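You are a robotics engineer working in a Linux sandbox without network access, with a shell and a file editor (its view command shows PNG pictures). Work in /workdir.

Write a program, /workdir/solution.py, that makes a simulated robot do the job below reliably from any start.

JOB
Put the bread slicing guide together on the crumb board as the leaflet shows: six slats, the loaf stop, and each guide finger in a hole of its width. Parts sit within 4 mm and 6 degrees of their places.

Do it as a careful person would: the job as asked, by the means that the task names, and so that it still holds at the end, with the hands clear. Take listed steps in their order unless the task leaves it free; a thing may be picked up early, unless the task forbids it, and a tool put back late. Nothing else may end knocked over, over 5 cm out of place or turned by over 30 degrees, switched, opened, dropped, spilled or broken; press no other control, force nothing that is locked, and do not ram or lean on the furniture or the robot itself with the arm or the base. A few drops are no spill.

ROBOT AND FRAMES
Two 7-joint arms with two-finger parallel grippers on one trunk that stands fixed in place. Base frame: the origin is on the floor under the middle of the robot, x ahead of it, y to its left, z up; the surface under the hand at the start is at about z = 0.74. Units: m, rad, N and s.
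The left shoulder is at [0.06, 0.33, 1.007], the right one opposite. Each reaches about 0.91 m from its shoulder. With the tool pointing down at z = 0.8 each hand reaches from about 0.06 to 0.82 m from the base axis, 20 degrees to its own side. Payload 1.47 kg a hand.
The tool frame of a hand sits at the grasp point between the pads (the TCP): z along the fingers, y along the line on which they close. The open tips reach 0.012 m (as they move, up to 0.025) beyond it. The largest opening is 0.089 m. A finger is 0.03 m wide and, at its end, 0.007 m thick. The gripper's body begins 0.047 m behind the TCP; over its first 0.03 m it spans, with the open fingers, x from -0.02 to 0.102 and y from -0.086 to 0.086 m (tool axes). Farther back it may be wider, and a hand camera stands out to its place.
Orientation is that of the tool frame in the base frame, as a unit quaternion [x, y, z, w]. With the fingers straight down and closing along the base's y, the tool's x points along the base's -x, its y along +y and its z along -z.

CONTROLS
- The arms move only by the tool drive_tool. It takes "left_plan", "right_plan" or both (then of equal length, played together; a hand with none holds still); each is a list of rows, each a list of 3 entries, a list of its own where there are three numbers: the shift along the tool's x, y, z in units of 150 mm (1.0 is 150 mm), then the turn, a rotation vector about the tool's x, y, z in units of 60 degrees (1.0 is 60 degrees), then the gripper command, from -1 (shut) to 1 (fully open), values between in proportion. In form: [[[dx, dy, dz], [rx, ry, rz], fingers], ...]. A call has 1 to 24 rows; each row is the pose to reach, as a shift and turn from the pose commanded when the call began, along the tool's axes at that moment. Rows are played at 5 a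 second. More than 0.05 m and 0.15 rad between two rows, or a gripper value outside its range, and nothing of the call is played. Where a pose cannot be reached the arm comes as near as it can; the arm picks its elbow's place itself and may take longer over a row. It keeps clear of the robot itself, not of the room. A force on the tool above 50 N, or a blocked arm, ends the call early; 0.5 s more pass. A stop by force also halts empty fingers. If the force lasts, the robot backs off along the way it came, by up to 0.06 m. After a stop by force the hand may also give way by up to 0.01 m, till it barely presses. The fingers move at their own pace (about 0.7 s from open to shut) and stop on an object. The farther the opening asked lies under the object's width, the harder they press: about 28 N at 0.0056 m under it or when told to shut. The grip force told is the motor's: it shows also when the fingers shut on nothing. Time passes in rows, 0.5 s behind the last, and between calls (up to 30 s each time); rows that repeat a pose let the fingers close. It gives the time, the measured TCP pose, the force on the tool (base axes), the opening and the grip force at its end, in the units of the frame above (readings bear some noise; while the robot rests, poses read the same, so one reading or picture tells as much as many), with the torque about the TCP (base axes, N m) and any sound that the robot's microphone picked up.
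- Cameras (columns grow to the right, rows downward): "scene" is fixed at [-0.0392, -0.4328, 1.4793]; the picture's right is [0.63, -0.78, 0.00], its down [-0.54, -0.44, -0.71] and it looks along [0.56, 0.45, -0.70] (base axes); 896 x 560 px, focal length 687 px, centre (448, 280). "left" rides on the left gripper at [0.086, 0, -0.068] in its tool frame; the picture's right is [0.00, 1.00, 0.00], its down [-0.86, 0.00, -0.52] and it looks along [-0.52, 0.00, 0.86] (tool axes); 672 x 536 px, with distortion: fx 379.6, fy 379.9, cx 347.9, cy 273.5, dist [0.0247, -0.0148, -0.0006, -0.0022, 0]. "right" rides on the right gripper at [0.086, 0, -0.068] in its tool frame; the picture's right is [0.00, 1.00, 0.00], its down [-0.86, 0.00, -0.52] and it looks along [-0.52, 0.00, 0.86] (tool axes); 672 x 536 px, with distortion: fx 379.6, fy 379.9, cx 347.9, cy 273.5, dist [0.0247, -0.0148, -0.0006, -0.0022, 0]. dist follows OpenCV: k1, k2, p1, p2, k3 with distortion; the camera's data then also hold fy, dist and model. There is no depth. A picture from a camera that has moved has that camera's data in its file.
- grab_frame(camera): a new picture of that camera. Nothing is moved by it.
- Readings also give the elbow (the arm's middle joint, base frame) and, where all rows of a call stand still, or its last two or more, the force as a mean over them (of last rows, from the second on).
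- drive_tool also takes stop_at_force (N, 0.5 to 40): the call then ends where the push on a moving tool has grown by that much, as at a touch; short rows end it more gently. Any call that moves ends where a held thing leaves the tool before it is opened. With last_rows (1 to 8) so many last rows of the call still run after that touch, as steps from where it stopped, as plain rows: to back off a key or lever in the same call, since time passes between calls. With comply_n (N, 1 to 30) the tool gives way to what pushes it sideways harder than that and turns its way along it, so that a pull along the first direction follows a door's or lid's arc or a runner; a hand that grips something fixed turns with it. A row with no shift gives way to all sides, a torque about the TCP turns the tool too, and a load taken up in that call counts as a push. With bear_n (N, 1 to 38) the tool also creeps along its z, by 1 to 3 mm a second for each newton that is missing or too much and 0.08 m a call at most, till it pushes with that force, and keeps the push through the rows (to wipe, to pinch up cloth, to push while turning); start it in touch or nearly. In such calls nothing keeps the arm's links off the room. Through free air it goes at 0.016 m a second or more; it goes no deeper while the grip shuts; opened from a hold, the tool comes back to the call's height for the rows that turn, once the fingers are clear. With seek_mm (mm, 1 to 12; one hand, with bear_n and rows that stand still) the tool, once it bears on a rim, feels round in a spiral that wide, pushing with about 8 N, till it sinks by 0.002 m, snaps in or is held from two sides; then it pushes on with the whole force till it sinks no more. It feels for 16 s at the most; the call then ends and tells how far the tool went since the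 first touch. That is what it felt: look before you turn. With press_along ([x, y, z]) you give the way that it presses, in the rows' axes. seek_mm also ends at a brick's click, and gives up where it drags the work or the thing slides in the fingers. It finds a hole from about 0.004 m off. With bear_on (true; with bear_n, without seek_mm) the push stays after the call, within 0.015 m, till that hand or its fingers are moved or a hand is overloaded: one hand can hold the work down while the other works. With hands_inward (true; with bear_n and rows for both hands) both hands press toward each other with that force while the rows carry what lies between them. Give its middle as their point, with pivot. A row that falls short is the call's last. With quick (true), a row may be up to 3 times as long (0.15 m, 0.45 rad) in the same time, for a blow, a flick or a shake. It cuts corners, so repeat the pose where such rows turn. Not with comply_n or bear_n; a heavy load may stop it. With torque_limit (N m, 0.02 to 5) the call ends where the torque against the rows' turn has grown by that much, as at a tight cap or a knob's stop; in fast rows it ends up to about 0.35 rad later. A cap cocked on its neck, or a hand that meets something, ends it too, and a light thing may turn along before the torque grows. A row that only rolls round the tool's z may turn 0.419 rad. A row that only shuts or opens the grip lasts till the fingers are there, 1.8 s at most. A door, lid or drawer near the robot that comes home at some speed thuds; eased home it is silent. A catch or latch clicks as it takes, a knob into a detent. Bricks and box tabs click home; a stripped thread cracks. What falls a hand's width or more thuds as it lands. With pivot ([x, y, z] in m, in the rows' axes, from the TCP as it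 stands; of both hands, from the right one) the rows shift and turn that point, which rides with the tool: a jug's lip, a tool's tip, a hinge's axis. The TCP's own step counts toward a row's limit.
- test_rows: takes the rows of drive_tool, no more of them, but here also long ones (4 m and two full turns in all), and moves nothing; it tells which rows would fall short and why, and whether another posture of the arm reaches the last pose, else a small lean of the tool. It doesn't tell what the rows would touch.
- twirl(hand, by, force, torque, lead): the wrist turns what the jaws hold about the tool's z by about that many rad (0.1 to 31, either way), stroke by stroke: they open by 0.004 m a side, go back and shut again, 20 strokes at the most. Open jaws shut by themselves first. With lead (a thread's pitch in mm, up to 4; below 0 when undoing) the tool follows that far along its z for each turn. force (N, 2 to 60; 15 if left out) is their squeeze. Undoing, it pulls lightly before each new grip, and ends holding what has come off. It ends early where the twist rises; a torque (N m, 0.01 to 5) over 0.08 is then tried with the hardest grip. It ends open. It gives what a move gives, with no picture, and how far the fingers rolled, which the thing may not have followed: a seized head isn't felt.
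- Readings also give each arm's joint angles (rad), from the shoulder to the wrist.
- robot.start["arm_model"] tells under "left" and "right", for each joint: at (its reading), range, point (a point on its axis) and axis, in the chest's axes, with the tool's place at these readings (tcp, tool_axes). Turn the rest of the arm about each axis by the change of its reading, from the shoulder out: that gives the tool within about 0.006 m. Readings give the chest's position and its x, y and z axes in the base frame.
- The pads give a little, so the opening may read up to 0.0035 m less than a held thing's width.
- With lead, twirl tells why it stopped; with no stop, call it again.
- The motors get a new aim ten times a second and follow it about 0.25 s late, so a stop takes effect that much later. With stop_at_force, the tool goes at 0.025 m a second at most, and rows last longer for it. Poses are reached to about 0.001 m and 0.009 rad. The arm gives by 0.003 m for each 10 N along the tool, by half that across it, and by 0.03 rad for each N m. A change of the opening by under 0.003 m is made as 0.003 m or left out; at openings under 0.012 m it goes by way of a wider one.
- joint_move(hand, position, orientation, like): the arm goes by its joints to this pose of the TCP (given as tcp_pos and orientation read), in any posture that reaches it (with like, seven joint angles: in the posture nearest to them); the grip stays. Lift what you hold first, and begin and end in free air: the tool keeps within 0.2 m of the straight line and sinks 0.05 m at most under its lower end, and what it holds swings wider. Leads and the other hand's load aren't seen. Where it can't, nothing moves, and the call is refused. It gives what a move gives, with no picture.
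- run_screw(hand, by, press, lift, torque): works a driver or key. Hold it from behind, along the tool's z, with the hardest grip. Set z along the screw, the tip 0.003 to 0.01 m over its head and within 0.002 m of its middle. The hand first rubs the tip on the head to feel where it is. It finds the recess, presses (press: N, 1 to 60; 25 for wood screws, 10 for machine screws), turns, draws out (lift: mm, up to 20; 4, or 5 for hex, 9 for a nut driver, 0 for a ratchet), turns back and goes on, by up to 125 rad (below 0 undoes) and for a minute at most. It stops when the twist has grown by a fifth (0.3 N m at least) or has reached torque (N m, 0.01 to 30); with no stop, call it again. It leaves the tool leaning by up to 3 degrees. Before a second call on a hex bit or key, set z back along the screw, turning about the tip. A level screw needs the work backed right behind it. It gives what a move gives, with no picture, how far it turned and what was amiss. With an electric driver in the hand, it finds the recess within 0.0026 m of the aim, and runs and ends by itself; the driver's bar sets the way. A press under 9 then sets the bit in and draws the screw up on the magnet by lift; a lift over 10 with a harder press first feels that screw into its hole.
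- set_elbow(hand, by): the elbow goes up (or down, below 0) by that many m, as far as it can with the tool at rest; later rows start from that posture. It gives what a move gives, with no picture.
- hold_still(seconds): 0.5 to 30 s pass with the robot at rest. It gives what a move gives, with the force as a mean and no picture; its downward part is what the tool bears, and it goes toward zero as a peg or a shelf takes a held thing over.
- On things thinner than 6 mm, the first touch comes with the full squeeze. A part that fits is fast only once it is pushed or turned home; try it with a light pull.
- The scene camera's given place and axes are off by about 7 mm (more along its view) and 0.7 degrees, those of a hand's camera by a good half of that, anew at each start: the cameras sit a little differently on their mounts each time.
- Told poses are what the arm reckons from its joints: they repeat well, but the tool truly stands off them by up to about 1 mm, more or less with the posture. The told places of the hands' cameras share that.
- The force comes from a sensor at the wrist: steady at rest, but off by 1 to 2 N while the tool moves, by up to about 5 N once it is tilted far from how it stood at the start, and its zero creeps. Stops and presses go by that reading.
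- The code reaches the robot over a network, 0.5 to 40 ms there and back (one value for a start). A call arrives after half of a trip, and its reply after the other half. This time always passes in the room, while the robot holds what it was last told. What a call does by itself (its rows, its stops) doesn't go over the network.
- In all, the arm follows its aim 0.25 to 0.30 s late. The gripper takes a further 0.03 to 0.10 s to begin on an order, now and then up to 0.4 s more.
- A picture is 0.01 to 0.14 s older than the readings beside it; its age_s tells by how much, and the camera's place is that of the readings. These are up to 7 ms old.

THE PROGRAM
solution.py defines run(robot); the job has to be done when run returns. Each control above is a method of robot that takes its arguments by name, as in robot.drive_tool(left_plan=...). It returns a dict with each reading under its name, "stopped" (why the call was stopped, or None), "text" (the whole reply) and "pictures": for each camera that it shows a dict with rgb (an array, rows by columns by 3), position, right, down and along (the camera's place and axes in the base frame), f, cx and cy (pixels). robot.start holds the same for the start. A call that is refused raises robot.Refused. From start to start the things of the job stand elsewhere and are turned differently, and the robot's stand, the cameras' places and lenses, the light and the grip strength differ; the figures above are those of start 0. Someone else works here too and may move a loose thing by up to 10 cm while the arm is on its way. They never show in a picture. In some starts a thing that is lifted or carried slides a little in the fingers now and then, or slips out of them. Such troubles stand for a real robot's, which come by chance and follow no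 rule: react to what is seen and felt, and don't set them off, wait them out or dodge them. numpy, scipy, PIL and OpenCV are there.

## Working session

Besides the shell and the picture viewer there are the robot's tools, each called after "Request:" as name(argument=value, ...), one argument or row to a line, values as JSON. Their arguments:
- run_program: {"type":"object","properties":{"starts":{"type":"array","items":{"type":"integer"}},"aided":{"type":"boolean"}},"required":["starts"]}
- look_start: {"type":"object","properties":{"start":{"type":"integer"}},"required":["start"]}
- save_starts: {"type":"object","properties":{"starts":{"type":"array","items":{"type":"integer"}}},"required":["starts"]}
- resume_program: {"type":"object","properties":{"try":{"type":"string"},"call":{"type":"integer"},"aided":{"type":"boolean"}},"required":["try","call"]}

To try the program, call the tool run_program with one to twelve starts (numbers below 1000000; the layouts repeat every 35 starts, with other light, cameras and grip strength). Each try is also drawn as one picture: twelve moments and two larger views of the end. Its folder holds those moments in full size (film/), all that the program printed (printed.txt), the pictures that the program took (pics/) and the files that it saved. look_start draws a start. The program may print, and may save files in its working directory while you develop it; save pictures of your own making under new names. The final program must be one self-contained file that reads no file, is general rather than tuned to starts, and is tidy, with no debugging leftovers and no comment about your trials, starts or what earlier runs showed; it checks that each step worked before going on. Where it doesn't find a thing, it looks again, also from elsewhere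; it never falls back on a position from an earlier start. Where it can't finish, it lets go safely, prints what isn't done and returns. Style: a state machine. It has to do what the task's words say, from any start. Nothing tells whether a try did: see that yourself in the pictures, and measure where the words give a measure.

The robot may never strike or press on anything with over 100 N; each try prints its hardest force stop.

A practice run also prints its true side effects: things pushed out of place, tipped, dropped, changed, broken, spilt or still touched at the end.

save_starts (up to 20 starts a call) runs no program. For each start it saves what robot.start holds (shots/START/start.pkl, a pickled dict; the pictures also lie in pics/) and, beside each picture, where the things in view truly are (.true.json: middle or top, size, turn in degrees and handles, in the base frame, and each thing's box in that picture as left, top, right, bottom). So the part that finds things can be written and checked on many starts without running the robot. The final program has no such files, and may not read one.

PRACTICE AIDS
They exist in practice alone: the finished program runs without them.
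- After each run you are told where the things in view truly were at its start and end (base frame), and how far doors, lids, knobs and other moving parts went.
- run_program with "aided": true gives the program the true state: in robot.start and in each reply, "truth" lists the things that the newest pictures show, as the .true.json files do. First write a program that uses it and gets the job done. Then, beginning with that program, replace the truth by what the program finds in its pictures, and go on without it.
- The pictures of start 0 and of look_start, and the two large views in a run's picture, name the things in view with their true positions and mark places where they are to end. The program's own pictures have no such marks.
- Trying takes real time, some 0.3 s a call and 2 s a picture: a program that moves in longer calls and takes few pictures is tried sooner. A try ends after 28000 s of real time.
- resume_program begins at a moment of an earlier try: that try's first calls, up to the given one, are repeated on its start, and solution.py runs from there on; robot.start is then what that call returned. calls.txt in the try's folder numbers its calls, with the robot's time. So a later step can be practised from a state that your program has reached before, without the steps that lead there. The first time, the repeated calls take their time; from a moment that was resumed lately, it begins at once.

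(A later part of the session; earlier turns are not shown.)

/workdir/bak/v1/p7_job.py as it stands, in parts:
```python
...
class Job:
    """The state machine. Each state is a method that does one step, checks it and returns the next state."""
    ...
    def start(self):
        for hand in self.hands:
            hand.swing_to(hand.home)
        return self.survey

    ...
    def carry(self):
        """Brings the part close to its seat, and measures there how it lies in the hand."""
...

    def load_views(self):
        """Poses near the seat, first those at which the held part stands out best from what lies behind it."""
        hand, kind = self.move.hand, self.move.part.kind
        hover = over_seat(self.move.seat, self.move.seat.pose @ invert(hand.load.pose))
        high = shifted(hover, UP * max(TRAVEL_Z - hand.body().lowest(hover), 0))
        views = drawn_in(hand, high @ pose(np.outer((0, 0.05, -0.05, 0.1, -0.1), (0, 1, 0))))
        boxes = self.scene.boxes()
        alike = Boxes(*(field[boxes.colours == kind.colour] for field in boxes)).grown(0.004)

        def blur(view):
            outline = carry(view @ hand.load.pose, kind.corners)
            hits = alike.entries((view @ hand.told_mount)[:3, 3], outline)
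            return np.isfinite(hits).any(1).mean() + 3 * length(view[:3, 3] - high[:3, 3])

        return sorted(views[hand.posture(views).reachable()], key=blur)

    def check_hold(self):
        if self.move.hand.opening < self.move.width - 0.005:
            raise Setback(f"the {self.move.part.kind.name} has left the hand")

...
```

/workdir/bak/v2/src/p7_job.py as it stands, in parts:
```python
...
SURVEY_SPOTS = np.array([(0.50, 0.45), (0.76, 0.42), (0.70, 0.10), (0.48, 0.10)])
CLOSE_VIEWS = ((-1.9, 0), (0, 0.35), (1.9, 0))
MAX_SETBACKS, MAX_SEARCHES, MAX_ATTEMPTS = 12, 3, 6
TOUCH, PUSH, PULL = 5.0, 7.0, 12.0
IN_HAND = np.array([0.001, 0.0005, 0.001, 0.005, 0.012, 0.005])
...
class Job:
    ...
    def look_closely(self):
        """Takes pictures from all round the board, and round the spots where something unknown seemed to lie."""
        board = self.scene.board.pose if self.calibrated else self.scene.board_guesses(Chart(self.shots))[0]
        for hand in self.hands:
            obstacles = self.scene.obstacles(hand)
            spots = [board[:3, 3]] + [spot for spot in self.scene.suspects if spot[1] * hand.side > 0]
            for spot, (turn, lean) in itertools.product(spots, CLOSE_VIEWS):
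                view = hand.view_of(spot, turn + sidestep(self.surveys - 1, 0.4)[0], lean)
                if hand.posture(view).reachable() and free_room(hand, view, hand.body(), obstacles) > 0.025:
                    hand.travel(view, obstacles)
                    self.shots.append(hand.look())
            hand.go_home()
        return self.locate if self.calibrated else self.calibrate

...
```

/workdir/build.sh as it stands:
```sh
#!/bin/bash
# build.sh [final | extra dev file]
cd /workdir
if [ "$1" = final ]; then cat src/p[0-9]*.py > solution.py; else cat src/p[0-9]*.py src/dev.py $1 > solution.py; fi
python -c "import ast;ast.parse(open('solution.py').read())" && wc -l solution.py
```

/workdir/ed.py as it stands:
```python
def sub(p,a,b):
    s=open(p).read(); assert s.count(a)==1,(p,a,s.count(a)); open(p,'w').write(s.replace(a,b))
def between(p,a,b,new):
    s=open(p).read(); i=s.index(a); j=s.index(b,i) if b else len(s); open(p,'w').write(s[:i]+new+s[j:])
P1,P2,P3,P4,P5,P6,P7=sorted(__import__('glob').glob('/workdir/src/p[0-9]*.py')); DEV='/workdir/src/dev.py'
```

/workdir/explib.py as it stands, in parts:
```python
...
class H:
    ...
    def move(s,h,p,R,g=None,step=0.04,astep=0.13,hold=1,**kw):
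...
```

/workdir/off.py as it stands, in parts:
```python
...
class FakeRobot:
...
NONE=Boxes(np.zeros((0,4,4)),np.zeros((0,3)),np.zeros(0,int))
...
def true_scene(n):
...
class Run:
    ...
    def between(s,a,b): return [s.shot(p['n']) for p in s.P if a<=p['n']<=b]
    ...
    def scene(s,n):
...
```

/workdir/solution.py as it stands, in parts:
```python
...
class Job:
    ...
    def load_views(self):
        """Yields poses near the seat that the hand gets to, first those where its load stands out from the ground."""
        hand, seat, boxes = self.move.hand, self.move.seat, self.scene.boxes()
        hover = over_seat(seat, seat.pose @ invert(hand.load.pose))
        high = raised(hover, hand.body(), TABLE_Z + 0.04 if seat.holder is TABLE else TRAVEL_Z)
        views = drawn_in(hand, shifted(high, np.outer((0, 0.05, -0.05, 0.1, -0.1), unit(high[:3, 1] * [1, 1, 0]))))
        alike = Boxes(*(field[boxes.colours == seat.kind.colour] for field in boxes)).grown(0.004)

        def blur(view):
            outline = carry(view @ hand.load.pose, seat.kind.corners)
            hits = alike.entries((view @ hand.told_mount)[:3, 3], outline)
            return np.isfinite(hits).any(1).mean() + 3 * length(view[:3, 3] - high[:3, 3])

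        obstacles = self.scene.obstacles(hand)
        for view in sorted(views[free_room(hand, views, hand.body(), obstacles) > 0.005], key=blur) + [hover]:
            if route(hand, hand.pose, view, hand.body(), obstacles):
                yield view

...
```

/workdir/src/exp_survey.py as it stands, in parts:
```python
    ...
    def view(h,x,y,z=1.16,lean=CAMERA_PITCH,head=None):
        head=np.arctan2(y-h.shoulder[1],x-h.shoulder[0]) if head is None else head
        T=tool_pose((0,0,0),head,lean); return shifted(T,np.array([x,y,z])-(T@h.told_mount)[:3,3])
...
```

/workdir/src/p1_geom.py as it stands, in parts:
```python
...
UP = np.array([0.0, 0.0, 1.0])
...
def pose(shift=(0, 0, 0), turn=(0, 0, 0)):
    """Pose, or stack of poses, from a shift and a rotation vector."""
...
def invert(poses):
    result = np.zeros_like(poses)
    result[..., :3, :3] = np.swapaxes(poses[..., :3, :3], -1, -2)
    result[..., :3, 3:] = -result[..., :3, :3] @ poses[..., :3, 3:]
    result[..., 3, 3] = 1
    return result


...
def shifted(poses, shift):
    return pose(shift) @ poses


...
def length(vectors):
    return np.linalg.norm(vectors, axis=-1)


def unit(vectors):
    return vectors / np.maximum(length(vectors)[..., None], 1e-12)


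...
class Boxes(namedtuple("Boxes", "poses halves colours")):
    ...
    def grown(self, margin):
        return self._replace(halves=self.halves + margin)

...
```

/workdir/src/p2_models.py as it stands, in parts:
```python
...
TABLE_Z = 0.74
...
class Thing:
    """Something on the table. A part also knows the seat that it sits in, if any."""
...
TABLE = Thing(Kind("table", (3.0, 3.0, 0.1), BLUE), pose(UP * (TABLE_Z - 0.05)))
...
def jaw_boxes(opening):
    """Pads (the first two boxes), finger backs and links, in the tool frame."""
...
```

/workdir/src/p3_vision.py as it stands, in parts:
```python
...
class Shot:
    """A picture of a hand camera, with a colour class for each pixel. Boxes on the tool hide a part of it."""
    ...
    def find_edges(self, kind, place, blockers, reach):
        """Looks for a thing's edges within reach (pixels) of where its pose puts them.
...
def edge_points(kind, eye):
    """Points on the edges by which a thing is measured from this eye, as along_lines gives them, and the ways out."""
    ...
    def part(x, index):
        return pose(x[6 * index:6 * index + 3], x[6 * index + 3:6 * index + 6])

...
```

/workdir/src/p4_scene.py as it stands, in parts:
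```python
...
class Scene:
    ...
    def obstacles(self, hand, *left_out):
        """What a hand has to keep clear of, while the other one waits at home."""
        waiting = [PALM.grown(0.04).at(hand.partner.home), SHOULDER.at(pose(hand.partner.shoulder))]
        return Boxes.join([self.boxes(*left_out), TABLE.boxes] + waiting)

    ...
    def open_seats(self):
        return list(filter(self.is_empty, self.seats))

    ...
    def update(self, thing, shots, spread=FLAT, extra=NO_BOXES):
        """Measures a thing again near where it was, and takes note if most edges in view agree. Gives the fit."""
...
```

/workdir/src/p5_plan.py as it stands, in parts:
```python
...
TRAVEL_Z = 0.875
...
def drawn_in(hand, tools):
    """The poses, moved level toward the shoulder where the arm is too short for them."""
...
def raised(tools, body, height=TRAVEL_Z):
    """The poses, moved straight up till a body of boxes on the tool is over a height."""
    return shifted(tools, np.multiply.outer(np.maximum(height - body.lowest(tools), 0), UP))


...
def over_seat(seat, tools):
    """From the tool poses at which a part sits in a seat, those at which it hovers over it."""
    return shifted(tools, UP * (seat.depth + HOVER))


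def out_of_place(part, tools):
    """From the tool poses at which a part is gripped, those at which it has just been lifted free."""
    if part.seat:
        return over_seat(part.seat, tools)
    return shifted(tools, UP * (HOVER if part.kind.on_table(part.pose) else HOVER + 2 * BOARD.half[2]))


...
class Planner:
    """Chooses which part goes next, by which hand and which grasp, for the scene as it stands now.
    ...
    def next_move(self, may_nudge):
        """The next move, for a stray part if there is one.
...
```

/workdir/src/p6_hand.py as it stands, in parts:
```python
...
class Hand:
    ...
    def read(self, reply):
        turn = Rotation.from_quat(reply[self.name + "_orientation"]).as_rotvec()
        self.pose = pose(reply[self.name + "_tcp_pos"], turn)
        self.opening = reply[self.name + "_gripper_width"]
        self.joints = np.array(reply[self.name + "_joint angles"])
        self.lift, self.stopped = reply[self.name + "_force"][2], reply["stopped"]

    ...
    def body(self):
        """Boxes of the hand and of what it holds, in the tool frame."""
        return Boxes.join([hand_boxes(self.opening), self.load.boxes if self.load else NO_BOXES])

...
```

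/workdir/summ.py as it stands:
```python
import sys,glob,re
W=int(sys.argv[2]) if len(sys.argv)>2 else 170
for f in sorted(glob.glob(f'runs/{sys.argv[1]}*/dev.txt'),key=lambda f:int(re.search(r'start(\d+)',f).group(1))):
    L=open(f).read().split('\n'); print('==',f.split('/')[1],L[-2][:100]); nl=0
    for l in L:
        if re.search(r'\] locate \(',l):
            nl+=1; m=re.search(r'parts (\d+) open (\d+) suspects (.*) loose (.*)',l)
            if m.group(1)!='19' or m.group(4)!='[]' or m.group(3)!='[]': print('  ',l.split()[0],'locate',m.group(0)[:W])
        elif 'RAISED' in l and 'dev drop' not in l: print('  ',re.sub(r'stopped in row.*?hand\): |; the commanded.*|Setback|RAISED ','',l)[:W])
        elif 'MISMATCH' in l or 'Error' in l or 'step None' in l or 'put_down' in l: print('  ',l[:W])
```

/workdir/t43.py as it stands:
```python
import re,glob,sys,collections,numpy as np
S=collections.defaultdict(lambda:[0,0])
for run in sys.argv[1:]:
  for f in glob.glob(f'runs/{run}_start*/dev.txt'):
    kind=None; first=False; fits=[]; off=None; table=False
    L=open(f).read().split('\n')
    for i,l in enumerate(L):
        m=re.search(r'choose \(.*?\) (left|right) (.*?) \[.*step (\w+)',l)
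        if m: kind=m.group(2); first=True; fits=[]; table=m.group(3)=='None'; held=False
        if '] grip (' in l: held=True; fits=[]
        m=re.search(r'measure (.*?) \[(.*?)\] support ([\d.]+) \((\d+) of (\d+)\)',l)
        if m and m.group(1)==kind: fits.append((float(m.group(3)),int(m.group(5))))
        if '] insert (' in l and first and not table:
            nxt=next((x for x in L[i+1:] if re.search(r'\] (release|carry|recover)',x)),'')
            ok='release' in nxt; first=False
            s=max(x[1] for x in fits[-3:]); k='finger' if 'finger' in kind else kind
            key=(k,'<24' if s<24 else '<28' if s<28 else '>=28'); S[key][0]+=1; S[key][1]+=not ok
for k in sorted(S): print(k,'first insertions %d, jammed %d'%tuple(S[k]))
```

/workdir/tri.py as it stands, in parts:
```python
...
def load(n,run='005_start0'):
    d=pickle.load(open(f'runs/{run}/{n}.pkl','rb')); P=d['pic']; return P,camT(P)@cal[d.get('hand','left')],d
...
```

```bash
cd /workdir && cat t10.py; cat src/p6_hand.py; nproc
```

```text
from off import *
t=time.time()
for n in map(int,sys.argv[1:]):
    sc,hands=true_scene(n); t=time.time(); o=[]
    while sc.open_seats() and len(o)<30:
        try: m=Planner(sc,hands).next_move(False)
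        except Setback as e: o.append('FAIL '+str([(s.kind.name,s.step) for s in sc.due_seats()])+str([p.position[:2].round(3) for p in sc.spare_parts() if p.kind in [s.kind for s in sc.due_seats()]])); break
        pick=m.part.pose@m.pick; lean=np.degrees(np.arccos(-(m.seat.pose@m.grasp)[2,2].clip(-1,1)))
        skew=min(difference(m.pick,s@m.grasp)[1] for s in m.part.kind.symmetries)
        o.append('%s%s%.0f'%(m.part.kind.name[0],m.hand.name[0].upper(),lean)+('*%.0f'%np.degrees(skew) if skew>.01 else '')+('' if m.seat.step else '(relay%d)'%m.seat.hold[1]))
        m.part.pose,m.part.seat=m.seat.pose,(m.seat if m.seat.holder is not TABLE else None)
    print(n,'%.0fs'%(time.time()-t),*o,flush=True)


# ---------------------------------------------------------------- moving a hand

GATEWAY_Z = 1.02
TOUCH, PUSH, GUARD, PULL = 5.0, 7.0, 9.0, 12.0
MAX_WEIGHT = 2.5


class Hand:
    """One arm with its gripper and camera."""

    def __init__(self, robot, name, side):
        self.robot, self.name, self.side = robot, name, side
        self.shoulder = np.array(robot.start["chest position"]) + [0.06, 0.33 * side, 0]
        self.read(robot.start)
        self.asked_opening = MAX_OPENING
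        self.load = self.partner = None
        self.told_mount = invert(self.pose) @ told_camera(robot.start["pictures"][name])
        self.mount_error = np.eye(4)
        self.table_tint, self.table_light = None, 110.0
        self.home = self.viewpoint(0.50, 0.45 * side)

    def read(self, reply):
        turn = Rotation.from_quat(reply[self.name + "_orientation"]).as_rotvec()
        self.pose = pose(reply[self.name + "_tcp_pos"], turn)
        self.opening = reply[self.name + "_gripper_width"]
        self.joints = np.array(reply[self.name + "_joint angles"])
        self.lift, self.stopped = reply[self.name + "_force"][2], reply["stopped"]

    # ---- where it can be

    def body(self):
        """Boxes of the hand and of what it holds, in the tool frame."""
        return Boxes.join([hand_boxes(self.opening), self.load.boxes if self.load else NO_BOXES])

    def posture(self, tools):
        return Posture(self.shoulder, tools)

    def reaches(self, tools):
        return self.posture(tools).reachable(slack=1)

    def strain(self, tools):
        """A cost that grows as the arm nears its full stretch."""
        return 4 * np.maximum(self.posture(tools).stretch - 0.6, 0)

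    def heading_to(self, x, y):
        return np.arctan2(y - self.shoulder[1], x - self.shoulder[0])

    def viewpoint(self, x, y):
        """The tool pose at which the camera looks straight down from high over a spot."""
        tool = tool_pose((0, 0, 0), self.heading_to(x, y), CAMERA_PITCH)
        return drawn_in(self, shifted(tool, [x, y, 1.16] - (tool @ self.told_mount)[:3, 3]))

    def view_of(self, point, turn, lean):
        """The tool pose at which the camera looks at a point from close by, turned away from the arm's own heading."""
        tool = tool_pose((0, 0, 0), self.heading_to(*point[:2]) + turn, lean)
        camera = tool @ self.told_mount
        sight = camera[:3, 2] * (TABLE_Z + 0.27 - point[2]) / camera[2, 2]
        return drawn_in(self, shifted(tool, point + sight - camera[:3, 3]))

    def gateway(self, tool):
        """A pose in free air near a tool pose, from which the arm can swing home and back by its joints."""
        posture = self.posture(tool)
        radius = np.clip(length((tool[:3, 3] - self.shoulder)[:2]), 0.35, 0.55)
        heading = np.clip(posture.heading, -1, 1)
        spot = self.shoulder[:2] + radius * np.array([np.cos(heading), np.sin(heading)])
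        return tool_pose([*spot, GATEWAY_Z], heading + np.clip(posture.heading + posture.roll - heading, -2.6, 2.6))

    def at_home(self):
        return difference(self.pose, self.home)[0] < 0.01

    def twisted(self):
        """Whether the shoulder has wandered from the posture with the elbow up."""
        return np.abs(self.joints - self.posture(self.pose).joints(self.side))[:3].max() > 0.9

    # ---- seeing and feeling

    def look(self, past_load=True):
        """A new picture, in which the jaws count as unseen, and with past_load also what they hold."""
        hidden = [jaw_boxes(self.opening).grown(0.0012)]
        if past_load and self.load:
            hidden.append(self.load.boxes.grown(0.003))
        return Shot(self, self.robot.grab_frame(camera=self.name)["pictures"][self.name], Boxes.join(hidden))

    def holds(self):
        """Whether there is something between the shut jaws."""
        return self.asked_opening == 0 and self.opening > 0.005

    def weight(self):
        """The downward force on the resting tool."""
        self.pause()
        return -self.lift

    def feel(self, goal, force):
        """Goes straight to the goal, slowly; tells whether something stopped it on the way."""
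        count = int(difference(self.pose, goal)[0] / 0.02) + 1
        step = invert(self.pose) @ goal
        shares = np.arange(1, count + 1)[:, None] / count
        self.drive(self.pose @ pose(shares * step[:3, 3], shares * turn_of(step)), stop_at_force=force)
        return bool(self.stopped)

    # ---- moving

    def drive(self, poses, **options):
        steps = invert(self.pose) @ np.asarray(poses)
        fingers = float(np.clip(2 * self.asked_opening / MAX_OPENING - 1, -1, 1))
        rows = [[(shift / 0.15).tolist(), (turn / np.radians(60)).tolist(), fingers]
                for shift, turn in zip(steps[:, :3, 3], turn_of(steps))]
        self.read(self.robot.drive_tool(**{self.name + "_plan": rows}, **options))

    def pause(self, **options):
        """Stands still for long enough that arm and jaws come to rest."""
        self.drive([self.pose] * 2, **options)

    def set_opening(self, opening, **options):
        if opening != self.asked_opening:
            self.asked_opening = opening
            self.pause(**options)

    def take(self, width, yielding):
        """Shuts the jaws; tells whether they met something of that width. A yielding hand gives way meanwhile."""
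        for opening in (max(width - 0.012, 0), 0):
            self.set_opening(opening, **({"comply_n": TOUCH} if yielding else {}))
            if self.stopped or not -0.004 < self.opening - width < 0.003:
                return False
        return True

    def let_go(self, opening):
        self.set_opening(min(opening, MAX_OPENING))
        self.load = None

    def follow(self, path, pace=0.04):
        """Goes along a path, by about pace (m) a row, and comes to rest. Down among the things it feels its way."""
        guarded = path[-1, 2, 3] < path[0, 2, 3] - 0.005 and self.body().lowest(path[-1]) < TRAVEL_Z - 0.01
        distances, angles = difference(path[:-1], path[1:])
        clock = np.concatenate([[0], np.cumsum(np.maximum(distances / pace, angles / 0.125) + 1e-6)])
        times = np.linspace(0, clock[-1], int(clock[-1]) + 2)[1:]
        spots = np.interp(times, clock, np.arange(len(path)))
        before = np.minimum(spots.astype(int), len(path) - 2)
        steps, shares = invert(path[before]) @ path[before + 1], (spots - before)[:, None]
        rows = path[before] @ pose(shares * steps[:, :3, 3], shares * turn_of(steps))
        for part in np.array_split(np.concatenate([rows, rows[-1:]]), len(rows) // 23 + 1):
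            self.drive(part, **({"stop_at_force": GUARD} if guarded else {}))
            distance, angle = difference(self.pose, part[-1])
            if self.stopped or distance > 0.012 or angle > 0.06:
                raise Setback(f"the {self.name} hand did not get there: {self.stopped or 'it fell short'}")

    def go_straight(self, goal, pace=0.025):
        distance, angle = difference(self.pose, goal)
        if distance > 0.002 or angle > 0.02:
            self.follow(drawn_in(self, straight(self.pose, goal)), pace)

    def settle(self, goal, tolerance=0.0004):
        """Takes out what is left between the pose reached and the goal."""
        for _ in range(3):
            distance, angle = difference(self.pose, goal)
            if distance < tolerance and angle < 8 * tolerance:
                return
            self.follow(straight(self.pose, goal), pace=0.02)

    def drag(self, way):
        """Moves level while it bears down on what it touches."""
        path = straight(self.pose, shifted(self.pose, way))
        self.drive([self.pose] * 4 + list(path), bear_n=PUSH, press_along=(-self.pose[2, :3]).tolist())

    def rise(self):
        """Goes straight up, over all that stands on the table."""
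        self.go_straight(raised(self.pose, self.body()))

    def travel(self, goal, obstacles):
        """Goes up, across and down to the goal, clear of the obstacles; an empty hand by way of its home if need be."""
        legs = not self.at_home() and route(self, self.pose, goal, self.body(), obstacles, low=self.load is not None)
        if not legs and self.load is None:
            self.go_home()
            self.swing_to(self.gateway(goal))
            legs = route(self, self.pose, goal, self.body(), obstacles)
        if not legs:
            raise Setback(f"no clear way was found for the {self.name} hand")
        for leg, pace in zip(legs, (0.025, 0.04, 0.025)):
            distance, angle = difference(leg[0], leg[-1])
            if distance > 0.002 or angle > 0.02:
                self.follow(leg, pace)

    def swing_to(self, goal):
        """Goes to a pose in free air by the joints, which brings the elbow back up."""
        self.read(self.robot.joint_move(hand=self.name, position=goal[:3, 3].tolist(),
                                        orientation=Rotation.from_matrix(goal[:3, :3]).as_quat().tolist(),
                                        like=self.posture(goal).joints(self.side)))
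        self.pause()

    def go_home(self):
        """Takes the empty hand up and out of the other's way. A twisted arm may fall short of its gateway."""
        if self.at_home():
            return
        if self.pose[2, 3] < GATEWAY_Z - 0.03:
            self.rise()
            with contextlib.suppress(Setback):
                self.go_straight(self.gateway(self.pose), pace=0.04)
        self.swing_to(self.home)
2
```

```bash
cd /workdir && python - <<'EOF'
from ed import *
between(P7,"    def load_views(self):","        obstacles = self.scene.obstacles(hand)\n        for view in sorted",'''    def load_views(self):
        """Yields poses near the seat that the hand gets to, first those where its load stands out from the ground."""
        hand, seat, boxes = self.move.hand, self.move.seat, self.scene.boxes()
        hover = over_seat(seat, seat.pose @ invert(hand.load.pose))
        high = raised(hover, hand.body(), TABLE_Z + 0.04 if seat.holder is TABLE else TRAVEL_Z)
        aside = unit(high[:3, 1] * [1, 1, 0])
        views = drawn_in(hand, shifted(high, LOAD_VIEWS @ [np.cross(aside, UP), aside]))
        alike = boxes.colours == seat.kind.colour
        ground = boxes.grown(np.where(alike, 0.004, -0.002)[:, None])

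        def blur(view):
            place, eye = view @ hand.load.pose, (view @ hand.told_mount)[:3, 3]
            outline, _, lines, _ = edge_points(seat.kind, carry(invert(place), eye))
            entries = ground.entries(eye, carry(place, outline))
            lost = np.isfinite(entries.min(1)) & alike[entries.argmin(1)]
            return np.average(lost, weights=1 / np.bincount(lines)[lines]) + 3 * length(view[:3, 3] - high[:3, 3])

''')
sub(P7,"CLOSE_VIEWS = ((-1.9, 0), (0, 0.35), (1.9, 0))\n","CLOSE_VIEWS = ((-1.9, 0), (0, 0.35), (1.9, 0))\nLOAD_VIEWS = np.array(list(itertools.product((0, 0.02, -0.02), (0, 0.05, -0.05, 0.1, -0.1))))\n")
EOF
cat > t44.py <<'EOF'
from off import *
import re,collections
src=open('/workdir/bak/v8/p7_job.py').read() if glob.glob('/workdir/bak/v8/p7_job.py') else open('/workdir/bak/v8/src/p7_job.py').read()
i=src.index('    def load_views'); j=src.index('    def check_hold'); import textwrap
exec(textwrap.dedent(src[i:j]).replace('def load_views','def old_views'))
def sought(hand,view,sc,r):
    pic=dict(r.start['pictures'][hand.name]); C=view@hand.told_mount
    pic.update(right=C[:3,0],down=C[:3,1],along=C[:3,2],position=C[:3,3])
    s=Shot(hand,pic,jaw_boxes(hand.opening).grown(.0012))
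    return s.find_edges(hand.load.kind,view@hand.load.pose,sc.boxes(),2).sought, s.find_edges(hand.load.kind,view@hand.load.pose,NONE,2).sought
for n in map(int,sys.argv[1:]):
    sc,hands=true_scene(n); r=FakeRobot(n); o=[]
    while sc.open_seats() and len(o)<30:
        m=Planner(sc,hands).next_move(False); h=m.hand
        keep=h.pose,h.opening
        h.load=Thing(m.part.kind,invert(m.grasp)); h.opening=m.width; h.pose=out_of_place(m.part,m.part.pose@m.pick); sc.parts.remove(m.part)
        pk=h.partner.pose; h.partner.pose=h.partner.home
        job=Job.__new__(Job); job.move=m; job.scene=sc
        a=next(old_views(job)); t=time.time(); b=next(job.load_views()); t=time.time()-t
        hv=over_seat(m.seat,m.seat.pose@m.grasp)
        (sa,full),(sb,_)=sought(h,a,sc,r),sought(h,b,sc,r)
        o.append('%s:%.0f(%.0f)>%.0f(%.0f)/%.0f'%(m.part.kind.name[0],sa,1e3*length((a-hv)[:2,3]),sb,1e3*length((b-hv)[:2,3]),full))
        h.pose,h.opening=keep; h.load=None; h.partner.pose=pk; sc.parts.append(m.part)
        m.part.pose,m.part.seat=m.seat.pose,(m.seat if m.seat.holder is not TABLE else None)
    print(n,*o,flush=True)
EOF
ls bak/v8; (timeout 550 python t44.py 27 0 1 2 > o0.txt 2>&1 & timeout 550 python t44.py 3 4 5 6 > o1.txt 2>&1; wait); cat o0.txt o1.txt
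```

```text
dev.py
exp_survey.py
p1_geom.py
p2_models.py
p3_vision.py
p4_scene.py
p5_plan.py
p6_hand.py
p7_job.py
solution_final.py
27 s:24(0)>24(0)/24 s:42(100)>42(54)/42 s:42(100)>42(20)/42 s:42(50)>42(20)/42 s:42(50)>42(20)/42 s:42(50)>42(20)/42 l:23(0)>23(0)/23 w:19(2)>29(54)/29 w:29(42)>29(42)/29 m:13(6)>29(54)/29 m:22(10)>29(54)/29 n:29(50)>28(24)/29 n:10(10)>23(50)/30 w:29(50)>29(50)/29 w:29(50)>29(50)/29 m:32(0)>32(0)/32 m:29(50)>29(50)/29 m:32(0)>32(0)/32 m:29(50)>29(50)/29 n:28(50)>28(50)/28 n:29(0)>29(0)/29 n:29(50)>29(20)/29
0 s:42(0)>42(0)/42 s:30(0)>30(0)/32 s:41(0)>42(20)/42 s:42(100)>42(50)/42 s:42(50)>42(20)/42 s:42(50)>42(20)/42 l:35(0)>35(0)/39 w:29(50)>29(50)/29 w:29(50)>29(50)/29 m:29(50)>29(50)/29 m:29(50)>29(50)/29 n:29(50)>29(50)/29 n:29(50)>29(20)/29 w:29(50)>29(50)/29 w:29(50)>29(50)/29 m:29(50)>29(50)/29 m:29(50)>29(50)/29 n:29(50)>29(50)/29 n:29(50)>29(20)/29
1 s:42(0)>42(0)/42 s:32(50)>32(0)/32 s:32(50)>32(0)/32 s:32(50)>32(0)/32 s:32(50)>32(0)/32 s:42(50)>42(20)/42 l:20(0)>20(0)/23 w:19(24)>23(41)/29 m:24(17)>28(32)/29 m:28(20)>29(32)/29 w:21(16)>29(102)/29 n:29(23)>29(36)/29 n:21(22)>29(50)/29 w:29(50)>29(50)/29 w:29(50)>29(50)/29 m:23(50)>23(50)/23 m:20(50)>20(50)/20 n:28(50)>28(50)/28 n:21(50)>21(50)/21
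2 s:42(0)>42(0)/42 s:42(50)>42(20)/42 s:42(50)>42(20)/42 s:42(50)>42(50)/42 s:42(50)>42(20)/42 s:42(50)>42(20)/42 l:32(0)>32(0)/39 w:29(54)>29(70)/29 w:29(43)>29(33)/29 m:29(48)>29(51)/29 m:29(47)>29(46)/29 n:29(50)>29(49)/29 n:29(50)>29(50)/29 w:29(50)>29(50)/29 w:29(50)>29(50)/29 m:29(50)>29(50)/29 m:29(50)>29(50)/29 n:29(50)>29(50)/29 n:29(50)>29(50)/29
3 s:42(0)>42(0)/42 s:42(50)>42(50)/42 s:42(0)>42(20)/42 s:42(50)>42(50)/42 s:42(50)>42(50)/42 s:42(50)>42(20)/42 l:32(0)>32(0)/39 m:17(0)>29(54)/29 m:17(21)>29(54)/29 w:10(10)>29(54)/29 w:15(21)>29(54)/29 n:29(40)>24(28)/29 n:29(42)>29(32)/29 w:29(50)>29(50)/29 w:29(50)>29(50)/29 m:29(50)>29(50)/29 m:29(50)>29(50)/29 n:29(50)>29(50)/29 n:29(50)>29(50)/29
4 s:42(0)>42(0)/42 s:42(100)>42(54)/42 s:41(0)>41(0)/42 s:42(0)>42(0)/42 s:41(0)>41(0)/42 s:41(0)>42(20)/42 l:37(0)>37(0)/39 w:29(50)>29(50)/29 w:29(50)>29(50)/29 m:29(50)>29(50)/29 m:29(50)>29(50)/29 n:29(50)>29(50)/29 n:29(50)>29(20)/29 w:29(50)>29(50)/29 w:26(50)>29(54)/29 m:29(50)>29(50)/29 m:29(50)>29(50)/29 n:29(50)>29(50)/29 n:29(50)>29(20)/29
5 s:42(0)>42(0)/42 s:42(50)>42(20)/42 s:32(50)>32(54)/32 s:42(50)>42(20)/42 s:42(50)>42(20)/42 s:24(50)>24(50)/24 l:39(41)>39(30)/39 w:25(28)>29(54)/29 w:14(24)>29(50)/29 m:29(42)>29(50)/29 m:29(44)>29(54)/29 n:29(35)>29(50)/29 n:19(0)>29(50)/29 w:29(50)>29(50)/29 w:29(50)>29(50)/29 m:29(50)>29(50)/29 m:29(50)>29(50)/29 n:29(50)>29(50)/29 n:29(50)>29(20)/29
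6 s:42(0)>42(0)/42 s:41(0)>41(0)/42 s:42(50)>42(20)/42 s:41(0)>41(0)/42 s:32(0)>32(0)/32 s:24(0)>24(0)/24 l:23(0)>23(0)/23 w:29(50)>29(50)/29 w:29(50)>29(50)/29 m:29(50)>29(50)/29 m:29(50)>29(50)/29 n:29(50)>29(50)/29 n:29(50)>29(20)/29 w:29(50)>29(50)/29 w:29(50)>29(50)/29 m:29(50)>29(50)/29 m:29(50)>29(50)/29 n:29(50)>29(50)/29 n:29(50)>29(20)/29
```

```bash
cd /workdir && python - <<'EOF'
from ed import *
sub(P7,"            lost = np.isfinite(entries.min(1)) & alike[entries.argmin(1)]\n","            lost = np.isfinite(entries.min(1)) * np.where(alike, 1, 0.25)[entries.argmin(1)]\n")
sub(P7,"key=blur) + [hover]:","key=blur)[:5] + [hover]:")
EOF
(timeout 550 python t44.py 27 0 1 2 > o0.txt 2>&1 & timeout 550 python t44.py 3 4 5 6 > o1.txt 2>&1; wait); cat o0.txt o1.txt; ./build.sh
```

```text
27 s:24(0)>24(0)/24 s:42(100)>34(0)/42 s:42(100)>42(20)/42 s:42(50)>42(20)/42 s:42(50)>42(50)/42 s:42(50)>42(54)/42 l:23(0)>23(0)/23 w:19(2)>29(54)/29 w:29(42)>29(42)/29 m:13(6)>29(54)/29 m:22(10)>29(54)/29 n:29(50)>28(24)/29 n:10(10)>23(50)/30 w:29(50)>29(50)/29 w:29(50)>29(50)/29 m:32(0)>32(0)/32 m:29(50)>29(50)/29 m:32(0)>32(0)/32 m:29(50)>29(54)/29 n:28(50)>28(50)/28 n:29(0)>29(0)/29 n:29(50)>29(20)/29
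0 s:42(0)>42(0)/42 s:30(0)>29(20)/32 s:41(0)>42(20)/42 s:42(100)>42(50)/42 s:42(50)>42(50)/42 s:42(50)>42(54)/42 l:35(0)>39(50)/39 w:29(50)>29(50)/29 w:29(50)>29(50)/29 m:29(50)>29(50)/29 m:29(50)>29(50)/29 n:29(50)>29(50)/29 n:29(50)>29(20)/29 w:29(50)>29(50)/29 w:29(50)>29(50)/29 m:29(50)>29(50)/29 m:29(50)>29(50)/29 n:29(50)>29(50)/29 n:29(50)>29(20)/29
1 s:42(0)>42(0)/42 s:32(50)>32(0)/32 s:32(50)>32(0)/32 s:32(50)>32(0)/32 s:32(50)>32(0)/32 s:42(50)>42(54)/42 l:20(0)>20(0)/23 w:19(24)>23(41)/29 m:24(17)>28(32)/29 m:28(20)>29(32)/29 w:21(16)>29(102)/29 n:29(23)>29(36)/29 n:21(22)>20(22)/29 w:29(50)>29(50)/29 w:29(50)>29(50)/29 m:23(50)>23(50)/23 m:20(50)>20(50)/20 n:28(50)>28(50)/28 n:21(50)>21(50)/21
2 s:42(0)>42(0)/42 s:42(50)>42(20)/42 s:42(50)>42(20)/42 s:42(50)>42(50)/42 s:42(50)>42(50)/42 s:42(50)>42(54)/42 l:32(0)>39(50)/39 w:29(54)>29(70)/29 w:29(43)>29(33)/29 m:29(48)>29(51)/29 m:29(47)>29(46)/29 n:29(50)>29(49)/29 n:29(50)>29(50)/29 w:29(50)>29(50)/29 w:29(50)>29(50)/29 m:29(50)>29(50)/29 m:29(50)>29(50)/29 n:29(50)>29(50)/29 n:29(50)>29(50)/29
3 s:42(0)>42(0)/42 s:42(50)>37(0)/42 s:42(0)>42(20)/42 s:42(50)>42(50)/42 s:42(50)>42(50)/42 s:42(50)>42(54)/42 l:32(0)>39(50)/39 m:17(0)>29(54)/29 m:17(21)>29(54)/29 w:10(10)>29(54)/29 w:15(21)>29(54)/29 n:29(40)>29(42)/29 n:29(42)>29(32)/29 w:29(50)>29(50)/29 w:29(50)>29(50)/29 m:29(50)>29(50)/29 m:29(50)>29(50)/29 n:29(50)>29(50)/29 n:29(50)>29(50)/29
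4 s:42(0)>42(0)/42 s:42(100)>42(54)/42 s:41(0)>41(0)/42 s:42(0)>42(0)/42 s:41(0)>42(50)/42 s:41(0)>42(20)/42 l:37(0)>39(50)/39 w:29(50)>29(50)/29 w:29(50)>29(50)/29 m:29(50)>29(50)/29 m:29(50)>29(50)/29 n:29(50)>29(50)/29 n:29(50)>29(20)/29 w:29(50)>29(54)/29 w:26(50)>29(54)/29 m:29(50)>29(50)/29 m:29(50)>29(54)/29 n:29(50)>29(54)/29 n:29(50)>29(20)/29
5 s:42(0)>42(0)/42 s:42(50)>42(20)/42 s:32(50)>32(20)/32 s:42(50)>42(20)/42 s:42(50)>42(50)/42 s:24(50)>24(50)/24 l:39(41)>39(30)/39 w:25(28)>29(54)/29 w:14(24)>29(50)/29 m:29(42)>29(50)/29 m:29(44)>29(54)/29 n:29(35)>29(54)/29 n:19(0)>29(54)/29 w:29(50)>29(50)/29 w:29(50)>29(50)/29 m:29(50)>29(50)/29 m:29(50)>29(50)/29 n:29(50)>29(50)/29 n:29(50)>29(20)/29
6 s:42(0)>42(0)/42 s:41(0)>41(0)/42 s:42(50)>42(20)/42 s:41(0)>41(0)/42 s:32(0)>32(0)/32 s:24(0)>24(0)/24 l:23(0)>23(0)/23 w:29(50)>29(50)/29 w:29(50)>29(50)/29 m:29(50)>29(50)/29 m:29(50)>29(50)/29 n:29(50)>29(50)/29 n:29(50)>29(20)/29 w:29(50)>29(50)/29 w:29(50)>29(50)/29 m:29(50)>29(50)/29 m:29(50)>29(50)/29 n:29(50)>29(50)/29 n:29(50)>29(20)/29
2059 solution.py
```

Request:
run_program(
  starts=[237,3,215,246],
  aided=true,
)

```text
start 237: the program ran to its end; ended at 1438 s after 1027 calls; force stops 0; side effects: none; picture: runs/031_start237/film.png
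truly, at the start (base frame, m): crumb board middle [0.595, 0.053, 0.756], turned -122.0 degrees; board slat middle [0.472, 0.42, 0.746], turned 171.0 degrees; board slat middle [0.499, -0.343, 0.746], turned -172.0 degrees; board slat middle [0.544, 0.353, 0.746], turned 2.0 degrees; board slat middle [0.555, -0.198, 0.746], turned 3.0 degrees; board slat middle [0.596, 0.318, 0.746], turned -1.0 degrees; board slat middle [0.636, -0.268, 0.746], turned 10.0 degrees; loaf stop middle [0.778, -0.024, 0.78], turned -2.0 degrees; narrow guide finger middle [0.786, -0.223, 0.798], turned -89.0 degrees; narrow guide finger middle [0.729, -0.164, 0.798], turned -89.0 degrees; medium guide finger middle [0.785, -0.163, 0.798], turned -89.0 degrees; medium guide finger middle [0.788, -0.283, 0.798], turned -89.0 degrees; wide guide finger middle [0.732, -0.284, 0.798], turned -89.0 degrees; wide guide finger middle [0.73, -0.224, 0.798], turned -89.0 degrees; narrow guide finger middle [0.655, 0.276, 0.798], turned -94.0 degrees; narrow guide finger middle [0.711, 0.272, 0.798], turned -94.0 degrees
truly, at the end (base frame, m): crumb board middle [0.595, 0.053, 0.756], turned -122.0 degrees; board slat middle [0.621, 0.094, 0.766], turned -122.0 degrees; board slat middle [0.6, 0.062, 0.766], turned 58.0 degrees; board slat middle [0.539, -0.038, 0.766], turned 58.0 degrees; board slat middle [0.559, -0.005, 0.766], turned -122.0 degrees; board slat middle [0.641, 0.128, 0.766], turned 58.0 degrees; board slat middle [0.58, 0.028, 0.766], turned -122.0 degrees; loaf stop middle [0.658, 0.154, 0.79], turned 58.0 degrees; narrow guide finger middle [0.58, 0.181, 0.802], turned 58.0 degrees; narrow guide finger middle [0.572, 0.167, 0.802], turned -122.0 degrees; medium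 guide finger middle [0.562, 0.152, 0.802], turned -122.0 degrees; medium guide finger middle [0.55, 0.133, 0.802], turned -122.0 degrees; wide guide finger middle [0.537, 0.111, 0.802], turned 58.0 degrees; wide guide finger middle [0.521, 0.085, 0.802], turned -122.0 degrees; narrow guide finger middle [0.716, 0.097, 0.802], turned -122.0 degrees; narrow guide finger middle [0.708, 0.083, 0.802], turned -122.0 degrees
The slicing guide is put together.

start 3: the program ran to its end; ended at 1314 s after 935 calls; force stops 0; side effects: none; picture: runs/031_start3/film.png
truly, at the start (base frame, m): crumb board middle [0.588, -0.014, 0.756], turned -90.0 degrees; board slat middle [0.401, -0.021, 0.746], turned 160.0 degrees; board slat middle [0.402, -0.201, 0.746], turned 171.0 degrees; board slat middle [0.478, 0.288, 0.746], turned -90.0 degrees; board slat middle [0.488, -0.25, 0.746], turned -12.0 degrees; board slat middle [0.525, 0.422, 0.746], turned 14.0 degrees; board slat middle [0.547, -0.253, 0.746], turned 0.0 degrees; loaf stop middle [0.719, 0.055, 0.78], turned 2.0 degrees; narrow guide finger middle [0.712, -0.304, 0.798], turned -83.0 degrees; narrow guide finger middle [0.65, -0.251, 0.798], turned -83.0 degrees; medium guide finger middle [0.705, -0.245, 0.798], turned -83.0 degrees; medium guide finger middle [0.72, -0.364, 0.798], turned -83.0 degrees; wide guide finger middle [0.664, -0.371, 0.798], turned -83.0 degrees; wide guide finger middle [0.657, -0.311, 0.798], turned -83.0 degrees; narrow guide finger middle [0.675, 0.255, 0.798], turned -86.0 degrees; narrow guide finger middle [0.731, 0.258, 0.798], turned -86.0 degrees
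truly, at the end (base frame, m): crumb board middle [0.588, -0.014, 0.756], turned -90.0 degrees; board slat middle [0.588, 0.035, 0.766], turned 90.0 degrees; board slat middle [0.588, -0.043, 0.766], turned -89.0 degrees; board slat middle [0.588, 0.074, 0.766], turned 90.0 degrees; board slat middle [0.589, -0.082, 0.766], turned -90.0 degrees; board slat middle [0.588, -0.004, 0.766], turned -90.0 degrees; board slat middle [0.589, -0.121, 0.766], turned -90.0 degrees; loaf stop middle [0.587, 0.105, 0.79], turned 91.0 degrees; narrow guide finger middle [0.507, 0.07, 0.802], turned 90.0 degrees; narrow guide finger middle [0.507, 0.086, 0.803], turned 90.0 degrees; medium guide finger middle [0.507, 0.051, 0.802], turned -90.0 degrees; medium guide finger middle [0.508, 0.029, 0.802], turned 90.0 degrees; wide guide finger middle [0.668, -0.026, 0.802], turned -90.0 degrees; wide guide finger middle [0.508, 0.003, 0.802], turned -90.0 degrees; narrow guide finger middle [0.667, 0.072, 0.802], turned 90.0 degrees; narrow guide finger middle [0.667, 0.088, 0.802], turned -90.0 degrees
The slicing guide is put together.

start 215: the program ran to its end; ended at 1408 s after 965 calls; force stops 0; side effects: none; picture: runs/031_start215/film.png
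truly, at the start (base frame, m): crumb board middle [0.574, -0.02, 0.756], turned -91.0 degrees; board slat middle [0.845, 0.356, 0.746], turned -22.0 degrees; board slat middle [0.405, -0.281, 0.746], turned -177.0 degrees; board slat middle [0.484, 0.194, 0.746], turned -136.0 degrees; board slat middle [0.526, -0.285, 0.746], turned -4.0 degrees; board slat middle [0.583, 0.363, 0.746], turned -15.0 degrees; board slat middle [0.725, -0.343, 0.746], turned 169.0 degrees; loaf stop middle [0.695, -0.058, 0.78], turned -2.0 degrees; narrow guide finger middle [0.638, -0.273, 0.798], turned -93.0 degrees; narrow guide finger middle [0.585, -0.21, 0.798], turned -93.0 degrees; medium guide finger middle [0.641, -0.213, 0.798], turned -93.0 degrees; medium guide finger middle [0.634, -0.333, 0.798], turned -93.0 degrees; wide guide finger middle [0.578, -0.33, 0.798], turned -93.0 degrees; wide guide finger middle [0.582, -0.27, 0.798], turned -93.0 degrees; narrow guide finger middle [0.671, 0.167, 0.798], turned -84.0 degrees; narrow guide finger middle [0.726, 0.174, 0.798], turned -84.0 degrees
truly, at the end (base frame, m): crumb board middle [0.574, -0.02, 0.756], turned -91.0 degrees; board slat middle [0.573, -0.127, 0.766], turned -91.0 degrees; board slat middle [0.575, -0.01, 0.766], turned -91.0 degrees; board slat middle [0.573, -0.088, 0.766], turned -91.0 degrees; board slat middle [0.576, 0.068, 0.766], turned -91.0 degrees; board slat middle [0.574, -0.049, 0.766], turned 89.0 degrees; board slat middle [0.575, 0.029, 0.766], turned 89.0 degrees; loaf stop middle [0.577, 0.099, 0.79], turned 89.0 degrees; narrow guide finger middle [0.496, 0.082, 0.802], turned 89.0 degrees; narrow guide finger middle [0.496, 0.066, 0.802], turned -91.0 degrees; medium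 guide finger middle [0.495, 0.025, 0.802], turned -91.0 degrees; medium guide finger middle [0.495, 0.048, 0.802], turned -91.0 degrees; wide guide finger middle [0.654, -0.034, 0.802], turned 89.0 degrees; wide guide finger middle [0.654, -0.004, 0.802], turned -91.0 degrees; narrow guide finger middle [0.656, 0.064, 0.802], turned -91.0 degrees; narrow guide finger middle [0.656, 0.08, 0.802], turned -91.0 degrees
approach: the slat is not where it was
The slicing guide is put together.

start 246: the program ran to its end; ended at 1284 s after 887 calls; force stops 0; side effects: none; picture: runs/031_start246/film.png
truly, at the start (base frame, m): crumb board middle [0.645, 0.172, 0.756], turned -86.0 degrees; board slat middle [0.477, 0.178, 0.746], turned 38.0 degrees; board slat middle [0.568, -0.106, 0.746], turned -4.0 degrees; board slat middle [0.458, 0.4, 0.746], turned 170.0 degrees; board slat middle [0.478, 0.025, 0.746], turned 146.0 degrees; board slat middle [0.543, 0.404, 0.746], turned 9.0 degrees; board slat middle [0.554, -0.219, 0.746], turned -91.0 degrees; loaf stop middle [0.803, 0.081, 0.78], turned 11.0 degrees; narrow guide finger middle [0.755, -0.132, 0.798], turned -95.0 degrees; narrow guide finger middle [0.704, -0.067, 0.798], turned -95.0 degrees; medium guide finger middle [0.76, -0.072, 0.798], turned -95.0 degrees; medium guide finger middle [0.75, -0.191, 0.798], turned -95.0 degrees; wide guide finger middle [0.694, -0.187, 0.798], turned -95.0 degrees; wide guide finger middle [0.699, -0.127, 0.798], turned -95.0 degrees; narrow guide finger middle [0.633, 0.42, 0.798], turned -78.0 degrees; narrow guide finger middle [0.688, 0.432, 0.798], turned -78.0 degrees
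truly, at the end (base frame, m): crumb board middle [0.645, 0.172, 0.756], turned -86.0 degrees; board slat middle [0.647, 0.143, 0.766], turned 94.0 degrees; board slat middle [0.65, 0.104, 0.766], turned 94.0 degrees; board slat middle [0.642, 0.221, 0.766], turned -86.0 degrees; board slat middle [0.644, 0.182, 0.766], turned 94.0 degrees; board slat middle [0.639, 0.26, 0.766], turned -86.0 degrees; board slat middle [0.652, 0.065, 0.766], turned -86.0 degrees; loaf stop middle [0.637, 0.291, 0.79], turned 94.0 degrees; narrow guide finger middle [0.558, 0.267, 0.802], turned -86.0 degrees; narrow guide finger middle [0.559, 0.251, 0.802], turned -86.0 degrees; medium guide finger middle [0.56, 0.232, 0.802], turned -86.0 degrees; medium guide finger middle [0.561, 0.21, 0.802], turned -86.0 degrees; wide guide finger middle [0.566, 0.154, 0.802], turned 94.0 degrees; wide guide finger middle [0.563, 0.185, 0.802], turned -86.0 degrees; narrow guide finger middle [0.717, 0.279, 0.802], turned 94.0 degrees; narrow guide finger middle [0.718, 0.263, 0.802], turned -86.0 degrees
The slicing guide is put together.
```

```bash
cd /workdir && python summ.py 031; python t43.py 031; echo; python t43.py 028; for n in 237 3 215 246; do echo $n $(grep -c '\] insert (' runs/031_start$n/dev.txt); done; for n in 237 246; do echo old $n $(grep -c '\] insert (' runs/029_start$n/dev.txt); done
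```

```text
== 031_start3 [935 1314s] report (0.0) open 0
== 031_start215 [965 1408s] report (0.0) open 0
   [136 228s] approach ('the slat is not where it was')
== 031_start237 [1027 1438s] report (0.0) open 0
   [720 1030s] choose (1.3) right medium guide finger [0.788, -0.283, 0.798] up[0.0, -0.0, 1.0] -> step None [520.0, -160.0, 2] lean 10 cost 0.47 open 38 grasp [-0.   -4.34 
   [791 1126s] choose (2.8) right medium guide finger [0.785, -0.164, 0.797] up[0.0, -0.0, 1.0] -> step None [520.0, -160.0, 2] lean 10 cost 0.52 open 38 grasp [-0.   -4.34 
   [902 1274s] choose (1.4) right narrow guide finger [0.787, -0.223, 0.799] up[0.0, -0.0, 1.0] -> step None [520.0, -160.0, 2] lean 10 cost 0.47 open 32 grasp [-0.   -4.33 
== 031_start246 [887 1284s] report (0.0) open 0
('finger', '<24') first insertions 3, jammed 0
('finger', '<28') first insertions 2, jammed 0
('finger', '>=28') first insertions 43, jammed 0
('loaf stop', '<24') first insertions 2, jammed 0
('loaf stop', '>=28') first insertions 2, jammed 0
('slat', '<28') first insertions 2, jammed 0
('slat', '>=28') first insertions 22, jammed 4

237 22
3 22
215 20
246 19
old 237 42
old 246 21
```

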